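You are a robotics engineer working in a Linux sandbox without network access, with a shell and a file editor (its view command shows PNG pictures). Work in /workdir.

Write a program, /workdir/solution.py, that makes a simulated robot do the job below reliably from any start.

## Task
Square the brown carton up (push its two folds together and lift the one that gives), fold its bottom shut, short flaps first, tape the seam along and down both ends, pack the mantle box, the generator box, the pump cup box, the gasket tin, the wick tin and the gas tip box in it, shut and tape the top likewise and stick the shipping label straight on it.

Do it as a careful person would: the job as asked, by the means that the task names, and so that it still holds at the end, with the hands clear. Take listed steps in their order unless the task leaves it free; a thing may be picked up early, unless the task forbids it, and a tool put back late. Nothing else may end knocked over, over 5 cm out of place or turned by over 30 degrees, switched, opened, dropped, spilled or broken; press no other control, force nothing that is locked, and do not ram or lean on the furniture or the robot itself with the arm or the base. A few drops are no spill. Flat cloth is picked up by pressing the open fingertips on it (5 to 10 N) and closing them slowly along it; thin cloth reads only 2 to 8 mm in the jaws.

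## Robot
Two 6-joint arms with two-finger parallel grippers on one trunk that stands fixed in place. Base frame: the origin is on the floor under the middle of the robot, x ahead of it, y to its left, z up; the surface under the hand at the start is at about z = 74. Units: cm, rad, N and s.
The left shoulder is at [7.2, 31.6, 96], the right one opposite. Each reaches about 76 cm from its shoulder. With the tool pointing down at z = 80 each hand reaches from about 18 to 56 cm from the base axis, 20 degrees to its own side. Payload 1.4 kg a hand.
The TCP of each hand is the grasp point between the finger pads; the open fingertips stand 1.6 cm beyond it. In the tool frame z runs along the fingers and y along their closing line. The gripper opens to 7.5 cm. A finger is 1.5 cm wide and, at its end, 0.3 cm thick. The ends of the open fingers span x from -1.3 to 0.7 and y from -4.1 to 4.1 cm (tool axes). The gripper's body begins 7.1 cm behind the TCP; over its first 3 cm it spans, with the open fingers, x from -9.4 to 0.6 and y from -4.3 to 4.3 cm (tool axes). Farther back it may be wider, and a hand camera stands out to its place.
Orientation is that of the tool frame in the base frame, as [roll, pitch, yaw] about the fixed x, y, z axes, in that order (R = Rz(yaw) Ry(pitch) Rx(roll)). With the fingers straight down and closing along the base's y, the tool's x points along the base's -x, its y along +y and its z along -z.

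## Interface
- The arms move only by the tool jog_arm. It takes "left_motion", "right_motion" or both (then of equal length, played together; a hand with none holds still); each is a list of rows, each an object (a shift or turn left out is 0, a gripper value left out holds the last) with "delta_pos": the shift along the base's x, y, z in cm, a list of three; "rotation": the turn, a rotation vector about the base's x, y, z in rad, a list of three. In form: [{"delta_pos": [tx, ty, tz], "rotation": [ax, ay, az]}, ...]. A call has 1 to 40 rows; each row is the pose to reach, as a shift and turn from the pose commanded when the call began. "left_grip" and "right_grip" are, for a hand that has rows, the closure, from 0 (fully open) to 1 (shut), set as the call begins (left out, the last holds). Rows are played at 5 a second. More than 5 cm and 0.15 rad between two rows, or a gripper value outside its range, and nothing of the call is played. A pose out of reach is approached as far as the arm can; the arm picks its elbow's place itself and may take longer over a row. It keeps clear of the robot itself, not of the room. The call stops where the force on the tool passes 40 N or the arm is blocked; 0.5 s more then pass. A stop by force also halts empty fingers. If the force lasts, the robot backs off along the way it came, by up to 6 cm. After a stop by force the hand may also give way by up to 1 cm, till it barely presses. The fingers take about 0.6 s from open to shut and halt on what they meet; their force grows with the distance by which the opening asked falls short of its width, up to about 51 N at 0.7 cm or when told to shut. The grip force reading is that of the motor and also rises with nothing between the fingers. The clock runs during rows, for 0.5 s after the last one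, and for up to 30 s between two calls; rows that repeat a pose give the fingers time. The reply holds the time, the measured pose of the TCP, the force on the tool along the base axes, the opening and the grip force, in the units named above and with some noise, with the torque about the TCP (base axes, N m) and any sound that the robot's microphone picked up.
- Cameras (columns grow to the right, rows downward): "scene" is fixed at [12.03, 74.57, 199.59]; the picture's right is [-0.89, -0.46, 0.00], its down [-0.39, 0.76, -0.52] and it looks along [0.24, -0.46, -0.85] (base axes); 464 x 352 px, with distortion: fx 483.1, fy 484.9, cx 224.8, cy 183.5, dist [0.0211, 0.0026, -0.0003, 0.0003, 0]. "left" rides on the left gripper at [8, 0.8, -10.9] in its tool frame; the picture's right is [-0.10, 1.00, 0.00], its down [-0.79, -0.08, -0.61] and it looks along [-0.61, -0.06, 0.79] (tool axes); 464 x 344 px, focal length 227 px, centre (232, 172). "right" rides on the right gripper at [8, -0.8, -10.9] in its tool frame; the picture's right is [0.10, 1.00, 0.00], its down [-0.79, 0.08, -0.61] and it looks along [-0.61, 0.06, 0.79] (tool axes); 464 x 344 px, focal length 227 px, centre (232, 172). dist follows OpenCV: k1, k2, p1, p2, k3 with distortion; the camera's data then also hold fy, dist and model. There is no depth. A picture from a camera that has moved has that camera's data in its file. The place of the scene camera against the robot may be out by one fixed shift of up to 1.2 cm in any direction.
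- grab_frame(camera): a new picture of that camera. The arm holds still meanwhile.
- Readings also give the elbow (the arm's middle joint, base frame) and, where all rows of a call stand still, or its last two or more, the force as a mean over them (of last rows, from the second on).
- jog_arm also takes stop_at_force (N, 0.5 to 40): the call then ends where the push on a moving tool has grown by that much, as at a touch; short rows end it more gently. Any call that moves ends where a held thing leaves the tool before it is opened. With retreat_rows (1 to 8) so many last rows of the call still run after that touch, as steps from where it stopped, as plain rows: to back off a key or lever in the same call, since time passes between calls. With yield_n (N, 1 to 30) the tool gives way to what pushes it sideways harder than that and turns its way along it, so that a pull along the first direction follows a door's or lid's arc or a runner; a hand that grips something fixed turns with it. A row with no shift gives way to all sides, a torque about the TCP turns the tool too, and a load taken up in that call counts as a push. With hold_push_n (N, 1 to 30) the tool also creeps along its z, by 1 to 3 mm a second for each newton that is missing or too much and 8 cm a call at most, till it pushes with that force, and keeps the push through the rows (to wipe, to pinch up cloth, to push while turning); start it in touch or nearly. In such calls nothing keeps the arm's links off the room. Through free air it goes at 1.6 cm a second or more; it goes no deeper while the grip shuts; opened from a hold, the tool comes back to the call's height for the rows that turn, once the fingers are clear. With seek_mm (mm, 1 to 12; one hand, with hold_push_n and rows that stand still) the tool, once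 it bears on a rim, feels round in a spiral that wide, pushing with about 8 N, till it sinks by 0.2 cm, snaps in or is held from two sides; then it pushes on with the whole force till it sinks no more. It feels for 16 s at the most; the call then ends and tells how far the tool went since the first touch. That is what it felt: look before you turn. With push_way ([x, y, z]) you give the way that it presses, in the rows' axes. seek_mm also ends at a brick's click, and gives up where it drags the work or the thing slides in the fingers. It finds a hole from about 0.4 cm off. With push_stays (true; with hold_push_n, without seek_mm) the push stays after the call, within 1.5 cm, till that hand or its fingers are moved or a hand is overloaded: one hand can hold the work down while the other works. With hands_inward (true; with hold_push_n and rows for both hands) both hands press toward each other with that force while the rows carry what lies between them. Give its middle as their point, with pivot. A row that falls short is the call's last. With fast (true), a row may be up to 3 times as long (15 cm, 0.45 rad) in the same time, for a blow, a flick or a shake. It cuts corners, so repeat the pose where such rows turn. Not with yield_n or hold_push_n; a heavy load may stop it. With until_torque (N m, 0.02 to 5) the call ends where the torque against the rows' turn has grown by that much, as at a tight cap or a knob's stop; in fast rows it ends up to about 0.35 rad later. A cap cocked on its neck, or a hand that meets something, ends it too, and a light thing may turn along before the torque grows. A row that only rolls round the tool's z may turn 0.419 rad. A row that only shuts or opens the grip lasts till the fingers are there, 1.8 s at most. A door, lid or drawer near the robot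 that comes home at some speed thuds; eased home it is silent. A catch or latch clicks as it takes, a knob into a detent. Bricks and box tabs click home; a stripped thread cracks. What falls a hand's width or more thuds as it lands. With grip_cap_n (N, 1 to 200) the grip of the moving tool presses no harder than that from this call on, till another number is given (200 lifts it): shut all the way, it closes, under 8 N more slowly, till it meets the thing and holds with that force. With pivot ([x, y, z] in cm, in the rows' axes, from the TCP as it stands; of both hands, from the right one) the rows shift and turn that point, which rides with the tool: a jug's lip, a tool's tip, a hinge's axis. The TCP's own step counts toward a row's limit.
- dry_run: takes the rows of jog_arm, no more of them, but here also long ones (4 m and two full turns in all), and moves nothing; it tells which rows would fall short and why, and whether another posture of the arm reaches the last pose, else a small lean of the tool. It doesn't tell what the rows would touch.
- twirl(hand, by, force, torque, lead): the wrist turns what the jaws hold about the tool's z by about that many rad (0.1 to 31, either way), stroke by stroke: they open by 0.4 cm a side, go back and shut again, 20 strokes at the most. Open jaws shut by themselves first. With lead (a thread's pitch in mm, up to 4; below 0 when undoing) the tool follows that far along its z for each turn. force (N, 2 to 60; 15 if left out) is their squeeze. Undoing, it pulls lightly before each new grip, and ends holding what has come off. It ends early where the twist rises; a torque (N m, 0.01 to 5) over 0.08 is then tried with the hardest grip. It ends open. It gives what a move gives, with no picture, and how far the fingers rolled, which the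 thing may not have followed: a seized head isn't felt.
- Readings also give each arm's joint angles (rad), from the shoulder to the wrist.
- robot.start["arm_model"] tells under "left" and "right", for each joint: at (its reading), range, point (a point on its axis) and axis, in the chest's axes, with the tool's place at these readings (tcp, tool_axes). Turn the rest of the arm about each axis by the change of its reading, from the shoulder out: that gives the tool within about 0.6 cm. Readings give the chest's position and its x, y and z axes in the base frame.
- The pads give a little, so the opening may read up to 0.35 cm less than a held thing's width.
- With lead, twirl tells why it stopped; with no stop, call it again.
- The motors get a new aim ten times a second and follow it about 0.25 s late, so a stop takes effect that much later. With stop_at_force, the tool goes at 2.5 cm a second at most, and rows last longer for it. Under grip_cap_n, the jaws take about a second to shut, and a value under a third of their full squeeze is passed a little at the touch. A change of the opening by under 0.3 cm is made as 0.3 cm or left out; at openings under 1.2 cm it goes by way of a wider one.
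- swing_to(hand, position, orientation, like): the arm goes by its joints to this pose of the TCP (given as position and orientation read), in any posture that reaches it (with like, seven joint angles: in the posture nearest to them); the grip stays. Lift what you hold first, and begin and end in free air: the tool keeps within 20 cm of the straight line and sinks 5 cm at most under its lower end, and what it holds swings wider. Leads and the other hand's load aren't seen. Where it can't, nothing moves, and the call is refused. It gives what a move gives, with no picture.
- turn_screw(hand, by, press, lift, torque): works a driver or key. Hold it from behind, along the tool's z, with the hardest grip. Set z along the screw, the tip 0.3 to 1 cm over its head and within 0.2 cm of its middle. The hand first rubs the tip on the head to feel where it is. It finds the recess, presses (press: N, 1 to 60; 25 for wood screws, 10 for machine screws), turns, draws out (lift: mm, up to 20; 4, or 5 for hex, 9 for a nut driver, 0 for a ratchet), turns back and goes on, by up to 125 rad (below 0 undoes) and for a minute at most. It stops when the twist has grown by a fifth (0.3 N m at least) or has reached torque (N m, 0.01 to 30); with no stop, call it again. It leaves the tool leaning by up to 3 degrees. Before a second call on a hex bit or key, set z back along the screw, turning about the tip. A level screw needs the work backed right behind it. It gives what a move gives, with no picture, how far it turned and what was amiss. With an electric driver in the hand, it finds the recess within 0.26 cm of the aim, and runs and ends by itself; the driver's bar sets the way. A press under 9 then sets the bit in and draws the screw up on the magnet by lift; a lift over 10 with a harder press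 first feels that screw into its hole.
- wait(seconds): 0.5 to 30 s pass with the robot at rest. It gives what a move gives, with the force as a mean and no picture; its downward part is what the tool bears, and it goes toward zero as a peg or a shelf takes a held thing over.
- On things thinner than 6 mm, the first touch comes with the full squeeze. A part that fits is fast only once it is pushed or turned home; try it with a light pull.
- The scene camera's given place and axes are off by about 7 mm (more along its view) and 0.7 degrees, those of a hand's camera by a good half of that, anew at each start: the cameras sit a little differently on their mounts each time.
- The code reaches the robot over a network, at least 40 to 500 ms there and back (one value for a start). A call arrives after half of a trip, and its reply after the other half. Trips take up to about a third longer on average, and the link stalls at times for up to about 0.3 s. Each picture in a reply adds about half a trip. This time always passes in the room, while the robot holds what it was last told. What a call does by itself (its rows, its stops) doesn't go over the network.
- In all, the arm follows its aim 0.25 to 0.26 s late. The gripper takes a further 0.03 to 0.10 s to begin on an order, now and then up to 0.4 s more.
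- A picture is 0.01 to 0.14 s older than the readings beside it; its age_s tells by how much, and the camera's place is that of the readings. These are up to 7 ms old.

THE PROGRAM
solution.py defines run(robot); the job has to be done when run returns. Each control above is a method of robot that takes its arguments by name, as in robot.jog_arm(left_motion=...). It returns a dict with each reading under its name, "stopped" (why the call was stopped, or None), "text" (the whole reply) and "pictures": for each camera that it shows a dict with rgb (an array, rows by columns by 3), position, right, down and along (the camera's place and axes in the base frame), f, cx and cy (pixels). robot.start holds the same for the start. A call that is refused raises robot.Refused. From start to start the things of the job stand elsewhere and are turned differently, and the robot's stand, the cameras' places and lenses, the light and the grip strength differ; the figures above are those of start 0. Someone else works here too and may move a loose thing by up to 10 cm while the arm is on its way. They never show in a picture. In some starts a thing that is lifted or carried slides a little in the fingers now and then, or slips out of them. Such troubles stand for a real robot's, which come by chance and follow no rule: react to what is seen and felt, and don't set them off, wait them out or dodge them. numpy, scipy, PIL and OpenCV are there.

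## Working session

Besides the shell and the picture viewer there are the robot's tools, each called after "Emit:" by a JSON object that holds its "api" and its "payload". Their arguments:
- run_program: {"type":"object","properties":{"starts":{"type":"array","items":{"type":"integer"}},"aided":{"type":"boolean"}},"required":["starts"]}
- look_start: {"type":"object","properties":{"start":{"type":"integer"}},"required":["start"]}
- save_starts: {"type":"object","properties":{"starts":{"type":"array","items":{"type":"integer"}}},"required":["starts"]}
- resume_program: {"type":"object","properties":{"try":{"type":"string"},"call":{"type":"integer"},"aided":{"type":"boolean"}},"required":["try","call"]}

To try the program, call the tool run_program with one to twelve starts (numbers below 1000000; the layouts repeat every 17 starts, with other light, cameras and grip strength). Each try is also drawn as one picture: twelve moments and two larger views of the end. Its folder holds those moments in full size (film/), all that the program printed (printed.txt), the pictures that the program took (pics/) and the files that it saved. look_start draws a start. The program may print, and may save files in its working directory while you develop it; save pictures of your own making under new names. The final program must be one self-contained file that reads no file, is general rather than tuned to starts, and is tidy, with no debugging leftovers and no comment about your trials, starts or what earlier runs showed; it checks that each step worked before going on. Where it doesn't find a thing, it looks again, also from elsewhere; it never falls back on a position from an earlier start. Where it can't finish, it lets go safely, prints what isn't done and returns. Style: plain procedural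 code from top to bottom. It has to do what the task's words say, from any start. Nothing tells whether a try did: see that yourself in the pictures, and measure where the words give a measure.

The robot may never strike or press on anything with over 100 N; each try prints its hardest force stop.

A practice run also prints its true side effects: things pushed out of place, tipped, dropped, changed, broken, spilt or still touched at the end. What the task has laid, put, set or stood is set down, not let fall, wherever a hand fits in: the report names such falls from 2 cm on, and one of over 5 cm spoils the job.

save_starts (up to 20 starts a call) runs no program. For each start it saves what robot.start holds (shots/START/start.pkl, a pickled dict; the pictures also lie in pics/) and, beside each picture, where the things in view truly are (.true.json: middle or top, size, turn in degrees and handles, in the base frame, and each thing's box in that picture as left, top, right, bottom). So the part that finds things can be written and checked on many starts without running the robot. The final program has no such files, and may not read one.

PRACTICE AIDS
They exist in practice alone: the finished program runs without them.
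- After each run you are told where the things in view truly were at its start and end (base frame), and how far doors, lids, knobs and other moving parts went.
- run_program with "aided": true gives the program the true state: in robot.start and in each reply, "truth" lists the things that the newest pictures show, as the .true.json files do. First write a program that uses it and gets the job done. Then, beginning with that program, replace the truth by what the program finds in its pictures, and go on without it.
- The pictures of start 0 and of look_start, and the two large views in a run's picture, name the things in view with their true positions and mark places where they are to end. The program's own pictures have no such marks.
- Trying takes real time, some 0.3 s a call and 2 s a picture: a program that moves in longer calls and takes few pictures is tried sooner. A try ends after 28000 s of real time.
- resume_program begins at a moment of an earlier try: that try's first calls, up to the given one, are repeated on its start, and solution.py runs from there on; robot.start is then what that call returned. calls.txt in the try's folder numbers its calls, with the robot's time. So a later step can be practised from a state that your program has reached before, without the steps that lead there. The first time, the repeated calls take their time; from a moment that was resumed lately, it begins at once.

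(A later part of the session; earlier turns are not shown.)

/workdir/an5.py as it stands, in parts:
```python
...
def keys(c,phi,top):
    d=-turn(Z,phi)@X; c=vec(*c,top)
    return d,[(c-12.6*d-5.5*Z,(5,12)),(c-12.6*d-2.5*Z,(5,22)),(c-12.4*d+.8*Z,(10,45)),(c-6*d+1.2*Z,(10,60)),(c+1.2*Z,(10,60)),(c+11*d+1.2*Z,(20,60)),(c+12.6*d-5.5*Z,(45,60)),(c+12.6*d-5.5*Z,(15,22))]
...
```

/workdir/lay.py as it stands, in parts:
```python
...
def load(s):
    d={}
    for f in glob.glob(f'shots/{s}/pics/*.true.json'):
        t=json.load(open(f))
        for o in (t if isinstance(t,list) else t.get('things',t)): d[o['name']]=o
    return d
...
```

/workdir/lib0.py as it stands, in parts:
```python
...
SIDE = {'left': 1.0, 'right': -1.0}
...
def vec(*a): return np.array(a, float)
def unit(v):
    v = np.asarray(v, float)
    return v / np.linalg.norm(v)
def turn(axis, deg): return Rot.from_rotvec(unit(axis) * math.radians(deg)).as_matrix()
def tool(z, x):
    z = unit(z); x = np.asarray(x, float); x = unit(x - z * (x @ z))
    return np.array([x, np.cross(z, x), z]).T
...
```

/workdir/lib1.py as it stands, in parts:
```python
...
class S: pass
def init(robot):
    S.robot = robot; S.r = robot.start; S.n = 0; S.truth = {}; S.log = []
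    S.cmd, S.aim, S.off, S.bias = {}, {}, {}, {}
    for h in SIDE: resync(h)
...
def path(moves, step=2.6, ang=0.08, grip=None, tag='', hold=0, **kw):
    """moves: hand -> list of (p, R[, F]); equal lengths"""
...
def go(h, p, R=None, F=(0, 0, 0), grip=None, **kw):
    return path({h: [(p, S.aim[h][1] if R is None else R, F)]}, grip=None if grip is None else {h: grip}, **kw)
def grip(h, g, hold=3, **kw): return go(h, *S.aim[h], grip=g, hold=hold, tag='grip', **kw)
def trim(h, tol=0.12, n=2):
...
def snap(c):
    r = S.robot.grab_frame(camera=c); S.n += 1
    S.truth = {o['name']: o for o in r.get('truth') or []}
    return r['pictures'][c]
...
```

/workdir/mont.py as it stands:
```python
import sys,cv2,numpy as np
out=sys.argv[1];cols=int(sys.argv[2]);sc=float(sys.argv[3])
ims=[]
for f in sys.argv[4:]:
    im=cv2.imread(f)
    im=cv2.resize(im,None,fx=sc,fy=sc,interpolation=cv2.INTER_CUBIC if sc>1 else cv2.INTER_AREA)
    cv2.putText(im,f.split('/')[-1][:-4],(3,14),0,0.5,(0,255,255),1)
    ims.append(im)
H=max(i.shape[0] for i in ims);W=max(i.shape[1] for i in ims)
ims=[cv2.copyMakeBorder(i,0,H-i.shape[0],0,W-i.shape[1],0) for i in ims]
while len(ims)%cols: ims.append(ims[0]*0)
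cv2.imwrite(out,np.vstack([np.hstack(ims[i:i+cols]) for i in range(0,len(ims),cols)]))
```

```bash
cd /workdir; ls; cat lib0.py lib1.py; cat mk.sh; cat e7.py
```

```text
__pycache__
an1.py
an2.py
an3.py
an4.py
an5.py
e1.py
e2.py
e3.py
e4.py
e5.py
e6.py
e7.py
e8.py
kin.py
lay.py
lib0.py
lib1.py
mk.sh
mont.py
pics
runs
shots
solution.py
start0
v
warp.py
import math, pickle
import cv2
import numpy as np
from scipy.spatial.transform import Rotation as Rot
np.set_printoptions(precision=2, suppress=True, linewidth=160)
SIDE = {'left': 1.0, 'right': -1.0}
X, Y, Z = np.eye(3)
TABLE = 74.0
def vec(*a): return np.array(a, float)
def unit(v):
    v = np.asarray(v, float)
    return v / np.linalg.norm(v)
def turn(axis, deg): return Rot.from_rotvec(unit(axis) * math.radians(deg)).as_matrix()
def tool(z, x):
    z = unit(z); x = np.asarray(x, float); x = unit(x - z * (x @ z))
    return np.array([x, np.cross(z, x), z]).T
R0 = np.array([[0, 0, 1.], [0, 1, 0], [-1, 0, 0]])
LO = np.array([-2.58, -1.536, 0.035, -1.536, 0.035, -2.06]); HI = np.array([3.02, 2.06, 3.054, 1.536, 3.107, 2.06])
L1, L2, B2 = 26.4, math.hypot(24.5, 6), math.atan2(6, 24.5)
def wrap(a): return (a + math.pi) % (2 * math.pi) - math.pi
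def ik(h, p, R):
    """joint angles (six), margin to the nearest limit in rad, and points of the arm"""
    s = SIDE[h]
    w = p - 16.63 * R[:, 2] - 4.4 * R[:, 0]
    d = w - vec(6, 30 * s, 95.98)
    a1 = math.atan2(d[1], d[0])
    c1, s1 = math.cos(a1), math.sin(a1)
    M = np.array([[c1, s1, 0], [-s1, c1, 0], [0, 0, 1]]) @ R @ R0.T
    a5 = math.asin(max(-1, min(1, M[1, 0])))
    pit = math.atan2(-M[2, 0], M[0, 0])
    a6 = math.atan2(-M[1, 2], M[1, 1])
    r = math.hypot(d[0], d[1]) - 2 - 7.4 * math.cos(pit); z = d[2] + 7.4 * math.sin(pit)
    D = math.hypot(r, z)
    c = (D * D - L1 * L1 - L2 * L2) / (2 * L1 * L2)
    e = math.acos(max(-1, min(1, c)))
    a2 = math.atan2(r, z) - math.atan2(L2 * math.sin(e), L1 + L2 * math.cos(e))
    a3 = e - (math.pi / 2 - B2)
    a4 = wrap(pit - a2 - a3)
    q = np.array([-s * a1, a2, a3 + math.pi / 2, a4, math.pi / 2 + s * a5, -s * a6])
    m = min((q - LO).min(), (HI - q).min(), (L1 + L2 - D) / 10)
    u = vec(c1, s1, 0); sh = vec(6, 30 * s, 95.98) + 2 * u
    return q, m, np.array([sh, sh + L1 * (u * math.sin(a2) + Z * math.cos(a2)), sh + r * u + z * Z, w])
def Rof(o): return Rot.from_euler('xyz', o).as_matrix()
def rv(A, B): return Rot.from_matrix(B @ A.T).as_rotvec()
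def fk(h, q):
    """TCP, tool axes, and each joint's point and axis"""
    s = SIDE[h]
    steps = [(vec(6, 30 * s, 95.98), -s * Z, q[0]), (2 * X, Y, q[1]), (L1 * Z, Y, q[2] - math.pi / 2), (vec(24.5, 0, 6), Y, q[3]),
             (7.4 * X, s * Z, q[4] - math.pi / 2), (0 * X, -s * X, q[5])]
    p, R, pts, axs = np.zeros(3), np.eye(3), [], []
    for off, ax, a in steps:
        p = p + R @ off; pts.append(p); axs.append(R @ ax)
        R = R @ Rot.from_rotvec(ax * a).as_matrix()
    return p + R @ vec(16.63, 0, -4.4), R @ R0, np.array(pts), np.array(axs)
def jac(h, q):
    p, R, pts, axs = fk(h, q)
    return np.vstack([np.cross(axs, p - pts).T / 100, axs.T])
KP = np.array([80, 80, 80, 10, 10, 10.])
def loaded(h, p, R, F, T=(0, 0, 0)):
    q = ik(h, np.asarray(p, float), R)[0]
    return fk(h, q + jac(h, q).T @ np.r_[F, T] / KP)[:2]
def outward(h, p): return unit((np.asarray(p, float) - vec(6, 30 * SIDE[h], 0)) * [1, 1, 0])
def lean(h, p, R, want=0.12):
    """R, leant away from the shoulder by as little as reaching p takes"""
    ax = np.cross(outward(h, p), Z)
    for a in range(0, 62, 2):
        A = turn(ax, a) @ R
        if ik(h, np.asarray(p, float), A)[1] > want: break
    return A
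def project(cam, P):
    d = np.asarray(P, float) - cam['position']
    z = d @ cam['along']; x = d @ cam['right'] / z; y = d @ cam['down'] / z
    if 'dist' in cam:
        k1, k2, p1, p2, k3 = cam['dist']; r2 = x * x + y * y; k = 1 + r2 * (k1 + r2 * (k2 + r2 * k3))
        x, y = x * k + 2 * p1 * x * y + p2 * (r2 + 2 * x * x), y * k + p1 * (r2 + 2 * y * y) + 2 * p2 * x * y
    return np.stack([cam['cx'] + cam['f'] * x, cam['cy'] + cam.get('fy', cam['f']) * y], -1)
BAND = np.array([4.5, 13, 9, 5, 5, 7]) * 1e-3
class S: pass
def init(robot):
    S.robot = robot; S.r = robot.start; S.n = 0; S.truth = {}; S.log = []
    S.cmd, S.aim, S.off, S.bias = {}, {}, {}, {}
    for h in SIDE: resync(h)
def resync(h):
    S.cmd[h] = pose(h); S.aim[h] = pose(h) + (np.zeros(3),); S.off[h] = np.zeros(6); S.bias[h] = np.zeros(6)
def pose(h): return np.array(S.r[h + '_position'], float), Rof(S.r[h + '_orientation'])
def force(h): return np.array(S.r[h + '_contact_force'], float)
def fm(v, d=1): return '[' + ' '.join('%.*f' % (d, x) for x in v) + ']'
def extra(r):
    return ' | '.join(l[:170] for l in r['text'].split('\n') if not l.startswith(('clock', 'left_', 'right_', 'chest', 'stopped')) and 'joints allow' not in l and 'stops so far' not in l)
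def report(tag, hs):
    S.log.append(({k: v for k, v in S.r.items() if k not in ('pictures', 'arm_model')}, dict(S.cmd), dict(S.aim)))
    pickle.dump(S.log, open('log.pkl', 'wb'))
    if tag in ('#', 'fix') and not S.r['stopped'] and not extra(S.r): return
    for h in hs:
        p, R = pose(h)
        print('%d %s %s p%s e%s a%s F%s w%.2f' % (S.n, tag, h[0], fm(p), fm(p - S.aim[h][0]), fm(np.degrees(rv(S.aim[h][1], R)), 0), fm(force(h), 0), S.r[h + '_gripper_width']), *([(S.r['stopped'] or '')[:110], extra(S.r)] if h == hs[-1] else []))
def path(moves, step=2.6, ang=0.08, grip=None, tag='', hold=0, **kw):
    """moves: hand -> list of (p, R[, F]); equal lengths"""
    hs = list(moves); aims = {h: [] for h in hs}; cur = {h: S.aim[h] for h in hs}
    for k in range(len(moves[hs[0]])):
        nxt = {h: (np.asarray(moves[h][k][0], float), moves[h][k][1], np.asarray(moves[h][k][2], float) if len(moves[h][k]) > 2 else np.zeros(3)) for h in hs}
        n = max(max(np.linalg.norm(nxt[h][0] - cur[h][0]) / step, np.linalg.norm(rv(cur[h][1], nxt[h][1])) / ang, np.linalg.norm(nxt[h][2] - cur[h][2]) / 1.8) for h in hs)
        n = max(1, math.ceil(n))
        for h in hs:
            (p0, A, F0), (p1, B, F1) = cur[h], nxt[h]; w = rv(A, B)
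            aims[h] += [(p0 + (p1 - p0) * i / n, Rot.from_rotvec(w * i / n).as_matrix() @ A, F0 + (F1 - F0) * i / n) for i in range(1, n + 1)]
        cur = nxt
    for h in hs: aims[h] += [aims[h][-1]] * hold
    for i in range(0, len(aims[hs[0]]), 40):
        a = dict(kw)
        for h in hs:
            p0, A = S.cmd[h]; q0 = ik(h, *S.aim[h][:2])[0]; rows = []
            for p, R, F in aims[h][i:i + 40]:
                q, m, _ = ik(h, p, R)
                if m < -.03: raise RuntimeError('IK %s %s %s %s' % (h, tag, fm(p), fm(q, 2)))
                S.off[h] = np.clip(S.off[h] + 4 * (q - q0), -BAND, BAND); q0 = q
                c = fk(h, np.clip(q + S.off[h] + S.bias[h] + jac(h, q)[:3].T @ F / KP, LO + .005, HI - .005))[:2]
                rows.append({'delta_pos': [float(v) for v in c[0] - p0], 'rotation': [float(v) for v in rv(A, c[1])]})
                S.cmd[h] = c; S.aim[h] = (p, R, F)
            a[h + '_motion'] = rows
            if grip and h in grip: a[h + '_grip'] = grip[h]
        S.r = S.robot.jog_arm(**a); S.n += 1
        report(tag, hs)
        if S.r['stopped'] or 'out of reach' in S.r['text']:
            for h in hs: resync(h)
            return False
    return True
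def go(h, p, R=None, F=(0, 0, 0), grip=None, **kw):
    return path({h: [(p, S.aim[h][1] if R is None else R, F)]}, grip=None if grip is None else {h: grip}, **kw)
def grip(h, g, hold=3, **kw): return go(h, *S.aim[h], grip=g, hold=hold, tag='grip', **kw)
def trim(h, tol=0.12, n=2):
    for i in range(n):
        p, R = pose(h)
        if np.linalg.norm(p - S.aim[h][0]) < tol: break
        e = ik(h, *S.aim[h][:2])[0] - ik(h, p, R)[0]
        q = ik(h, *S.cmd[h])[0] - ik(h, p, R)[0]
        new = np.where(np.abs(e) > .002, np.sign(e) * BAND, S.off[h])
        S.bias[h] += np.where(new * S.off[h] > 0, e, 0); S.off[h] = new
        go(h, *S.aim[h], tag='fix')
def swing(h, p, R):
    q, m, _ = ik(h, np.asarray(p, float), R)
    if m < 0: print('  IK! swing', q)
    S.r = S.robot.swing_to(hand=h, position=[float(v) for v in p], orientation=[float(v) for v in Rot.from_matrix(R).as_euler('xyz')], like=[float(v) for v in np.insert(q, 2, 0)]); S.n += 1
    resync(h); S.cmd[h] = (np.asarray(p, float), R); S.aim[h] = S.cmd[h] + (np.zeros(3),); report('swing', [h])
def snap(c):
    r = S.robot.grab_frame(camera=c); S.n += 1
    S.truth = {o['name']: o for o in r.get('truth') or []}
    return r['pictures'][c]
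def carton(all=False):
    t = S.truth
    s = ' '.join('%s=%.0f' % (''.join(w[0] for w in n.split()[2:]), o['now']) for n, o in t.items() if 'now' in o and 'carton' in n and (all or abs(o['now']) > .6))
    for n in ['brown carton', 'red tape gun']:
        if n in t: s += ' | %s %s y%.0f t%.0f' % (n.split()[-1], fm(t[n]['centre']), t[n]['yaw'], t[n]['tilt'])
    print('   T', S.n, s)
def flat(cam='scene'):
    snap(cam);carton()
    o=S.truth['brown carton inside']; c=np.array(o['top']);c[2]=74
    u=turn(Z,o['yaw'])@X; n=np.cross(Z,u)
    return c+4.45*n,u,n
def touch(h, p, R, down=1.0):
    """p: where the TCP should meet the surface; returns the height at which it does"""
    go(h, p - down * Z, R, step=.35, tag='#', hold=1)
    return pose(h)[0][2]
def back(cam='scene'):
    """frame of the back wall: origin at flat-coordinates (0,0) on its inner face, columns u,n,m"""
    snap(cam); carton()
    o=S.truth['brown carton back wall']; n=-unit(o['axis']); d=np.array(o['pivot'])-o['centre']; d-=n*(d@n)
    u=turn(n,-.9)@unit(d); m=np.cross(u,n)
    return np.array(o['pivot'])-26*u, np.array([u,n,m]).T
#!/bin/sh
cat lib0.py lib1.py "$@" > solution.py; python3 -m py_compile solution.py
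def run(robot):
    init(robot)
    c,u,n=flat()
    P=tool(-Z+.4*n-.75*u,-n)
    def ap(z): return c+17.5*u+3.5*n+Z*z-1.5*P[:,2]
    def frame(b,ps=22):
        b,ps=np.radians([b,ps])
        d=n*np.cos(b)-Z*np.sin(b)
        return tool(d*np.cos(ps)+u*np.sin(ps),-u)
    R=frame(27)
    def at(nn,z,w=7.5,R=R): return c+18*u+nn*n+Z*z-1.6*R[:,2]+(w/2+.3)*R[:,1]*np.sign(R[2,1])-.5*R[:,0]
    path({'right':[(ap(12),P),(ap(3.5),P)]},tag='#',grip={'right':1},step=1.5)
    go('right',ap(1),step=.4,tag='#');go('right',ap(1),P,-15*Z,step=.4)
    path({'left':[(at(-14,10),R),(at(-14,2),R)]},tag='a',step=1.5,grip={'left':0})
    zr=touch('left',at(-13.8,0),R)-at(0,0)[2]
    go('left',at(-13.8,zr),tag='#')
    go('left',at(-11,zr),step=.4)
    n0=(pose('left')[0]-at(0,0))@n
    print('zr',zr,'n0',n0)
    go('left',at(n0+.1,zr+1.4),R,1*n+2*Z,step=.4)
    snap('left');carton()
    go('left',at(n0+3,zr+.9),R,4*n+2*Z,step=.4)
    snap('left');carton()
    n1=(pose('left')[0]-at(0,0))@n
    go('left',at(n1,zr+.7),R,step=.4)
    go('right',ap(10),P,step=1.5,tag='#')
    snap('left');carton()
    R2=frame(18)
    go('left',at(n1+.8,zr+6,.4,R2),R2,step=1,grip=1,hold=4)
    snap('left');carton();snap('right')
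```

View /workdir/start0/pics/000_scene.png

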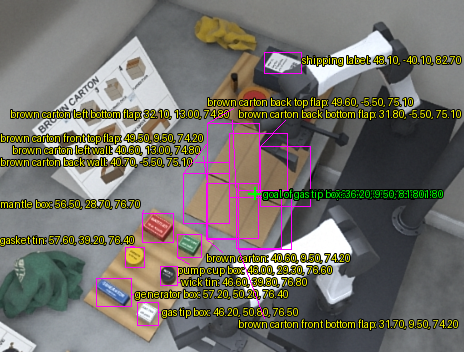

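```bash
cd /workdir; ls -t v | head -30; cat an5.py; ls runs/035*/pics runs/016*/pics runs/043*/pics | head -80; cat shots/0/pics/*scene.true.json | python3 -c "
import json,sys
d=json.load(sys.stdin)
for o in (d if isinstance(d,list) else d['things']):
    if any(k in o['name'] for k in ['gun','label','goal','tape']): print(o)
"
```

```text
m.png
lay.png
all2.png
all1.png
s0_left.png
s0_right.png
s0_scene.png
exec(open('lib0.py').read())
def gunpose(roller,d,lam,sig,a):
    # d: travel direction; lam: handle leans toward d
    l=math.radians(lam); f=-Z*math.cos(l)-d*math.sin(l); t=-d*math.cos(l)+Z*math.sin(l); s=np.cross(f,t)
    g=math.radians(sig)
    return roller-a*f+2.8*t, tool(f*math.sin(g)-s*math.cos(g),-f*math.cos(g)-s*math.sin(g))
def keys(c,phi,top):
    d=-turn(Z,phi)@X; c=vec(*c,top)
    return d,[(c-12.6*d-5.5*Z,(5,12)),(c-12.6*d-2.5*Z,(5,22)),(c-12.4*d+.8*Z,(10,45)),(c-6*d+1.2*Z,(10,60)),(c+1.2*Z,(10,60)),(c+11*d+1.2*Z,(20,60)),(c+12.6*d-5.5*Z,(45,60)),(c+12.6*d-5.5*Z,(15,22))]
if __name__=='__main__':
  for sig in (10,25,40):
   for phi in (-15,0,15):
    for c in [(45,0),(45,-8),(48,0),(48,-8),(45,6)]:
        out=[]
        for top in (92.4,84.9):
            d,K=keys(c,phi,top)
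            ms=[max(ik('right',*gunpose(r,d,l,sig,19.5))[1] for l in np.linspace(*ls,6)) for r,ls in K]
            out.append('%5.2f@%d'%(min(ms),np.argmin(ms)))
        print(sig,phi,c,*out,end=' | ')
    print()
runs/016_start1/pics:
000_left.json
000_left.png
000_right.json
000_right.png
000_scene.json
000_scene.png

runs/035_start1/pics:
000_left.json
000_left.png
000_right.json
000_right.png
000_scene.json
000_scene.png

runs/043_start1/pics:
065_scene.json
065_scene.png
069_scene.json
069_scene.png
071_scene.json
071_scene.png
073_scene.json
073_scene.png
075_scene.json
075_scene.png
080_scene.json
080_scene.png
082_scene.json
082_scene.png
084_scene.json
084_scene.png
089_scene.json
089_scene.png
091_scene.json
091_scene.png
093_scene.json
093_scene.png
{'name': 'shipping label', 'centre': [48.1, -40.1, 82.7], 'size': [7.6, 11.4, 0.0], 'yaw': -91.0, 'tilt': 0, 'foot_top_z': [82.6, 82.8], 'box': [264, 52, 301, 73]}
```

```bash
cd /workdir; ls pics | head -40; ls runs; python3 -c "
import pickle
s=pickle.load(open('shots/1/start.pkl','rb'))
print(s.keys())
"; ls shots/1/pics; python3 - <<'E'
import json,glob
for f in glob.glob('/workdir/shots/1/pics/*.true.json'):
    d=json.load(open(f))
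    print(f)
    if 'scene' in f:
        for o in (d if isinstance(d,list) else d['things']): print(o)
E
```

```text
002_start1
003_start0
004_start0
005_start0
006_start0
007_start0
008_start0
009_start3
010_start3
011_start3
012_start3
013_start3
014_start1
015_start1
016_start1
017_start1
018_start3
019_start1
020_start1
021_start1
022_start1
023_start1
024_start1
025_start1
026_start1
027_start1
028_start1
029_start1
030_start1
031_start1
032_start1
033_start1
034_start1
035_start1
036_start1
037_start1
038_start1
039_start1
040_start1
041_start1
042_start1
043_start1
dict_keys(['stopped', 'text', 'clock', 'left_position', 'left_orientation', 'left_contact_force', 'left_wrist_torque', 'left_gripper_width', 'left_gripper_force', 'left_joint angles', 'left_elbow', 'right_position', 'right_orientation', 'right_contact_force', 'right_wrist_torque', 'right_gripper_width', 'right_gripper_force', 'right_joint angles', 'right_elbow', 'chest position', 'chest axes', 'pictures', 'arm_model'])
000_left.json
000_left.png
000_left.true.json
000_right.json
000_right.png
000_right.true.json
000_scene.json
000_scene.png
000_scene.true.json
/workdir/shots/1/pics/000_scene.true.json
{'name': 'brown carton', 'centre': [51.4, 10.1, 74.2], 'size': [22.0, 10.1, 0.4], 'yaw': -88.0, 'tilt': 0, 'foot_top_z': [74.0, 74.3], 'box': [189, 178, 243, 219]}
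{'name': 'mantle box', 'centre': [43.4, 39.2, 76.7], 'size': [7.0, 5.0, 3.0], 'yaw': 67.0, 'tilt': 0, 'foot_top_z': [75.2, 78.2], 'box': [179, 255, 211, 289]}
{'name': 'brown carton inside', 'top': [46.9, 9.9, 81.8], 'size': [20.8, 13.8], 'yaw': -88.0}
{'name': 'generator box', 'centre': [63.7, 32.1, 76.4], 'size': [9.0, 2.6, 2.4], 'yaw': 68.0, 'tilt': 0, 'foot_top_z': [75.2, 77.6], 'box': [130, 206, 162, 233]}
{'name': 'pump cup box', 'centre': [47.1, 49.1, 76.6], 'size': [5.0, 4.0, 2.8], 'yaw': 72.0, 'tilt': 0, 'foot_top_z': [75.2, 78.0], 'box': [152, 284, 177, 311]}
{'name': 'gasket tin', 'centre': [53.0, 35.1, 76.4], 'size': [5.0, 5.0, 2.4], 'yaw': 67.0, 'tilt': 0, 'foot_top_z': [75.2, 77.6], 'box': [163, 234, 182, 254]}
{'name': 'wick tin', 'centre': [56.9, 45.4, 76.8], 'size': [4.2, 4.2, 3.2], 'yaw': 72.0, 'tilt': 0, 'foot_top_z': [75.2, 78.4], 'box': [132, 259, 149, 277]}
{'name': 'gas tip box', 'centre': [67.6, 42.4, 76.5], 'size': [4.2, 3.6, 2.6], 'yaw': 72.0, 'tilt': 0, 'foot_top_z': [75.2, 77.8], 'box': [103, 232, 125, 253]}
{'name': 'shipping label', 'centre': [54.4, -39.9, 82.7], 'size': [7.6, 11.4, 0.0], 'yaw': -89.0, 'tilt': 0, 'foot_top_z': [82.6, 82.8], 'box': [264, 45, 303, 70]}
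{'name': 'brown carton back bottom flap', 'centre': [43.0, -5.2, 75.1], 'handles': [[40.1, -8.9, 75.1]], 'moves': 'turns', 'axis': [0.03, -1.0, 0.0], 'pivot': [46.8, -5.1, 75.1], 'now': 0.0, 'shut_open': [90.0, 0.0], 'box': [242, 128, 292, 188]}
{'name': 'brown carton front bottom flap', 'centre': [42.5, 9.8, 74.2], 'handles': [[39.4, 13.3, 74.2]], 'moves': 'turns', 'axis': [-0.03, 1.0, 0.0], 'pivot': [46.3, 9.9, 74.2], 'now': 0.0, 'shut_open': [90.0, 0.0], 'box': [221, 173, 273, 229]}
{'name': 'brown carton left bottom flap', 'centre': [42.8, 13.3, 74.8], 'handles': [[39.9, 10.8, 74.9]], 'moves': 'turns', 'axis': [0.03, -1.0, 0.03], 'pivot': [46.6, 13.4, 74.8], 'now': 0.0, 'shut_open': [90.0, 0.0], 'box': [219, 178, 263, 227]}
{'name': 'brown carton back wall', 'centre': [51.9, -4.9, 75.1], 'moves': 'turns', 'axis': [-1.0, -0.03, 0.0], 'pivot': [52.2, -15.9, 74.9], 'now': 178.0, 'shut_open': [90.0, 0.0], 'box': [212, 117, 271, 178]}
{'name': 'brown carton left wall', 'centre': [51.3, 13.6, 74.8], 'moves': 'turns', 'axis': [-1.0, -0.03, 0.0], 'pivot': [51.5, 6.1, 74.9], 'now': 2.0, 'shut_open': [90.0, 0.0], 'box': [190, 166, 241, 218]}
{'name': 'brown carton back top flap', 'centre': [60.7, -4.7, 75.1], 'handles': [[63.7, -4.6, 75.1]], 'moves': 'turns', 'axis': [-0.03, 1.0, 0.0], 'pivot': [56.9, -4.8, 75.1], 'now': 0.0, 'shut_open': [90.0, 0.0], 'box': [192, 109, 242, 165]}
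{'name': 'red tape gun', 'centre': [53.5, -24.4, 78.1], 'size': [30.7, 12.5, 5.8], 'yaw': 1.0, 'tilt': 0, 'foot_top_z': [75.2, 81.0], 'handles': [[44.2, -26.3, 78.1]], 'box': [231, 65, 295, 113]}
/workdir/shots/1/pics/000_right.true.json
/workdir/shots/1/pics/000_left.true.json
```

```bash
cd /workdir; cat >> lib1.py <<'E'
def save(name, cam):
    c = snap(cam); cv2.imwrite(name + '.png', c['rgb'][:, :, ::-1]); return c
def look(h, at, frm, up):
    """tool pose that puts the camera of hand h at frm, looking at at; up: rough direction of the tool's x"""
    s = SIDE[h]; al = unit([-.61, -.06 * s, .79]); A = tool(al, X); B = tool(np.asarray(at, float) - frm, up); R = B @ A.T
    return np.asarray(frm, float) - R @ vec(8, .8 * s, -10.9), R
def gun():
    o = S.truth['red tape gun']; f = turn(Z, o['yaw']) @ X; t = np.cross(Z, f)
    return np.array(o['centre']) + 14.15 * f - 5.05 * t, f, t
def ongun(roller, f, t, sig=30, a=19.5):
    s = np.cross(f, t); g = math.radians(sig)
    return roller - a * f + 2.8 * t, tool(f * math.sin(g) - s * math.cos(g), -f * math.cos(g) - s * math.sin(g))
def gunpose(roller, d, lam):
    l = math.radians(lam)
    return roller, -Z * math.cos(l) - d * math.sin(l), -d * math.cos(l) + Z * math.sin(l)
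E
cat > e9.py <<'E'
def run(robot):
    init(robot)
    snap('scene'); print(S.truth['red tape gun'])
    r,f,t=gun()
    p,R=ongun(r,f,t)
    go('right',p-12*R[:,2]+3*Z,R,grip=0,tag='a')
    save('g1','right')
    go('right',p+9*Z+8*f,R,tag='b')
    save('g2','right')
    path({'right':[(p-5*R[:,2],R)]},tag='#')
    go('right',p,R,step=.6,hold=2);trim('right')
    grip('right',1,hold=5)
    save('g3','right');print(S.truth.get('red tape gun'))
    go('right',p+8*Z,R,step=.8,hold=3)
    snap('scene');print(S.truth.get('red tape gun'))
    save('g4','right');print(S.truth.get('red tape gun'))
    print(S.r['right_wrist_torque'])
E
./mk.sh e9.py
```

```text
(no output)
```

Emit:
{"api": "run_program", "payload": {"starts": [1], "aided": true}}

```text
start 1: the program ran to its end; ended at 19 s after 14 calls; force stops 0; side effects: or gun is still touched; picture: runs/044_start1/film.png
truly, at the start (base frame, cm): brown carton middle [51.4, 10.1, 74.2], turned -88.0 degrees; mantle box middle [43.4, 39.2, 76.7], turned 67.0 degrees; brown carton inside top [46.9, 9.9, 81.8], turned -88.0 degrees; generator box middle [63.7, 32.1, 76.4], turned 68.0 degrees; pump cup box middle [47.1, 49.1, 76.6], turned 72.0 degrees; gasket tin middle [53.0, 35.1, 76.4], turned 67.0 degrees; wick tin middle [56.9, 45.4, 76.8], turned 72.0 degrees; gas tip box middle [67.6, 42.4, 76.5], turned 72.0 degrees; shipping label middle [54.4, -39.9, 82.7], turned -89.0 degrees; brown carton back bottom flap middle [43.0, -5.2, 75.1], turned to 0.0 degrees (shut 90.0, open 0.0); brown carton front bottom flap middle [42.5, 9.8, 74.2], turned to 0.0 degrees (shut 90.0, open 0.0); brown carton left bottom flap middle [42.8, 13.3, 74.8], turned to 0.0 degrees (shut 90.0,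 open 0.0); brown carton back wall middle [51.9, -4.9, 75.1], turned to 178.0 degrees (shut 90.0, open 0.0); brown carton left wall middle [51.3, 13.6, 74.8], turned to 2.0 degrees (shut 90.0, open 0.0); brown carton back top flap middle [60.7, -4.7, 75.1], turned to 0.0 degrees (shut 90.0, open 0.0); red tape gun middle [53.5, -24.4, 78.1], turned 1.0 degrees
truly, at the end (base frame, cm): brown carton middle [51.4, 10.1, 74.2], turned -88.0 degrees; mantle box middle [43.4, 39.2, 76.7], turned 67.0 degrees; brown carton inside top [46.9, 9.9, 81.8], turned -88.0 degrees; generator box middle [63.7, 32.1, 76.4], turned 68.0 degrees; pump cup box middle [47.1, 49.1, 76.6], turned 72.0 degrees; gasket tin middle [53.0, 35.1, 76.4], turned 67.0 degrees; wick tin middle [56.9, 45.4, 76.8], turned 72.0 degrees; gas tip box middle [67.6, 42.4, 76.5], turned 72.0 degrees; shipping label middle [54.4, -39.9, 82.7], turned -89.0 degrees; red tape gun middle [51.4, -25.1, 83.5], turned 1.0 degrees; packing tool board middle [54.8, -31.4, 74.6], turned -89.0 degrees; label feeder middle [57.0, -39.9, 78.9], turned -89.0 degrees; brown carton right bottom flap middle [43.5, -8.7, 74.4], turned to -0.0 degrees (shut 90.0, open 0.0); brown carton right wall middle [52.0, -8.5, 74.4], turned to 2.0 degrees (shut 90.0, open 0.0); brown carton back bottom flap middle [43.0, -5.2, 75.1], turned to 0.0 degrees (shut 90.0, open 0.0); brown carton back wall middle [51.9, -4.9, 75.1], turned to 178.0 degrees (shut 90.0, open 0.0)
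truly, parts that move: brown carton back bottom flap turns from 90 (shut) to 0 (open) degrees: 0 at the start, 0 to 0 on the way, 0 at the end; brown carton front bottom flap turns from 90 (shut) to 0 (open) degrees: 0 at the start, 0 to 0 on the way, 0 at the end; brown carton left bottom flap turns from 90 (shut) to 0 (open) degrees: 0 at the start, 0 to 0 on the way, 0 at the end; brown carton back wall turns from 90 (shut) to 0 (open) degrees: 178 at the start, 178 to 178 on the way, 178 at the end; brown carton left wall turns from 90 (shut) to 0 (open) degrees: 2 at the start, 2 to 2 on the way, 2 at the end; brown carton back top flap turns from 90 (shut) to 0 (open) degrees: 0 at the start, 0 to 0 on the way, 0 at the end; brown carton right bottom flap turns from 90 (shut) to 0 (open) degrees: -0 at the start, -0 to -0 on the way, -0 at the end; brown carton right wall turns from 90 (shut) to 0 (open) degrees: 2 at the start, 2 to 2 on the way, 2 at the end
{'name': 'red tape gun', 'centre': [53.5, -24.4, 78.1], 'size': [30.7, 12.5, 5.8], 'yaw': 1.0, 'tilt': 0, 'foot_top_z': [75.2, 81.0], 'handles': [[44.2, -26.3, 78.1]]}
2 a r p[42.2 -26.9 91.4] e[-0.0 -0.0 -0.1] a[-0 0 0] F[2 0 3] w7.50  
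4 b r p[56.1 -26.6 87.1] e[-0.1 0.0 -0.0] a[-0 0 0] F[-10 -0 -0] w7.50  
7  r p[48.1 -26.7 78.0] e[-0.1 0.0 -0.1] a[-0 0 0] F[-5 -0 3] w7.50  
10 grip r p[48.1 -26.8 78.1] e[-0.1 -0.0 -0.0] a[0 0 0] F[4 0 -0] w2.18  
{'name': 'red tape gun', 'centre': [53.5, -24.9, 78.2], 'size': [30.7, 12.5, 5.8], 'yaw': 1.0, 'tilt': 1, 'foot_top_z': [75.1, 81.2], 'handles': [[44.2, -26.8, 78.1]]}
12  r p[46.0 -27.0 84.1] e[-2.2 -0.3 -2.0] a[-0 5 0] F[0 1 -7] w2.18  
{'name': 'red tape gun', 'centre': [51.3, -25.1, 83.5], 'size': [30.7, 12.5, 5.8], 'yaw': 1.0, 'tilt': 5, 'foot_top_z': [79.2, 87.9], 'handles': [[42.1, -27.0, 84.4]]}
{'name': 'red tape gun', 'centre': [51.4, -25.1, 83.5], 'size': [30.7, 12.5, 5.8], 'yaw': 1.0, 'tilt': 5, 'foot_top_z': [79.2, 87.9], 'handles': [[42.1, -27.0, 84.4]]}
[-0.06, 0.25, 0.01]
```

```bash
cd /workdir; ls runs/044_start1 runs/044_start1/pics; python3 mont.py v/m.png 2 2 runs/044_start1/g1.png runs/044_start1/g2.png runs/044_start1/g3.png runs/044_start1/g4.png
```

```text
runs/044_start1:
calls.txt
film
film.png
g1.png
g2.png
g3.png
g4.png
log.pkl
pics
printed.txt
solution.py

runs/044_start1/pics:
000_left.json
000_left.png
000_right.json
000_right.png
000_scene.json
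000_scene.png
001_scene.json
001_scene.png
003_right.json
003_right.png
006_right.json
006_right.png
013_right.json
013_right.png
016_scene.json
016_scene.png
017_right.json
017_right.png
```

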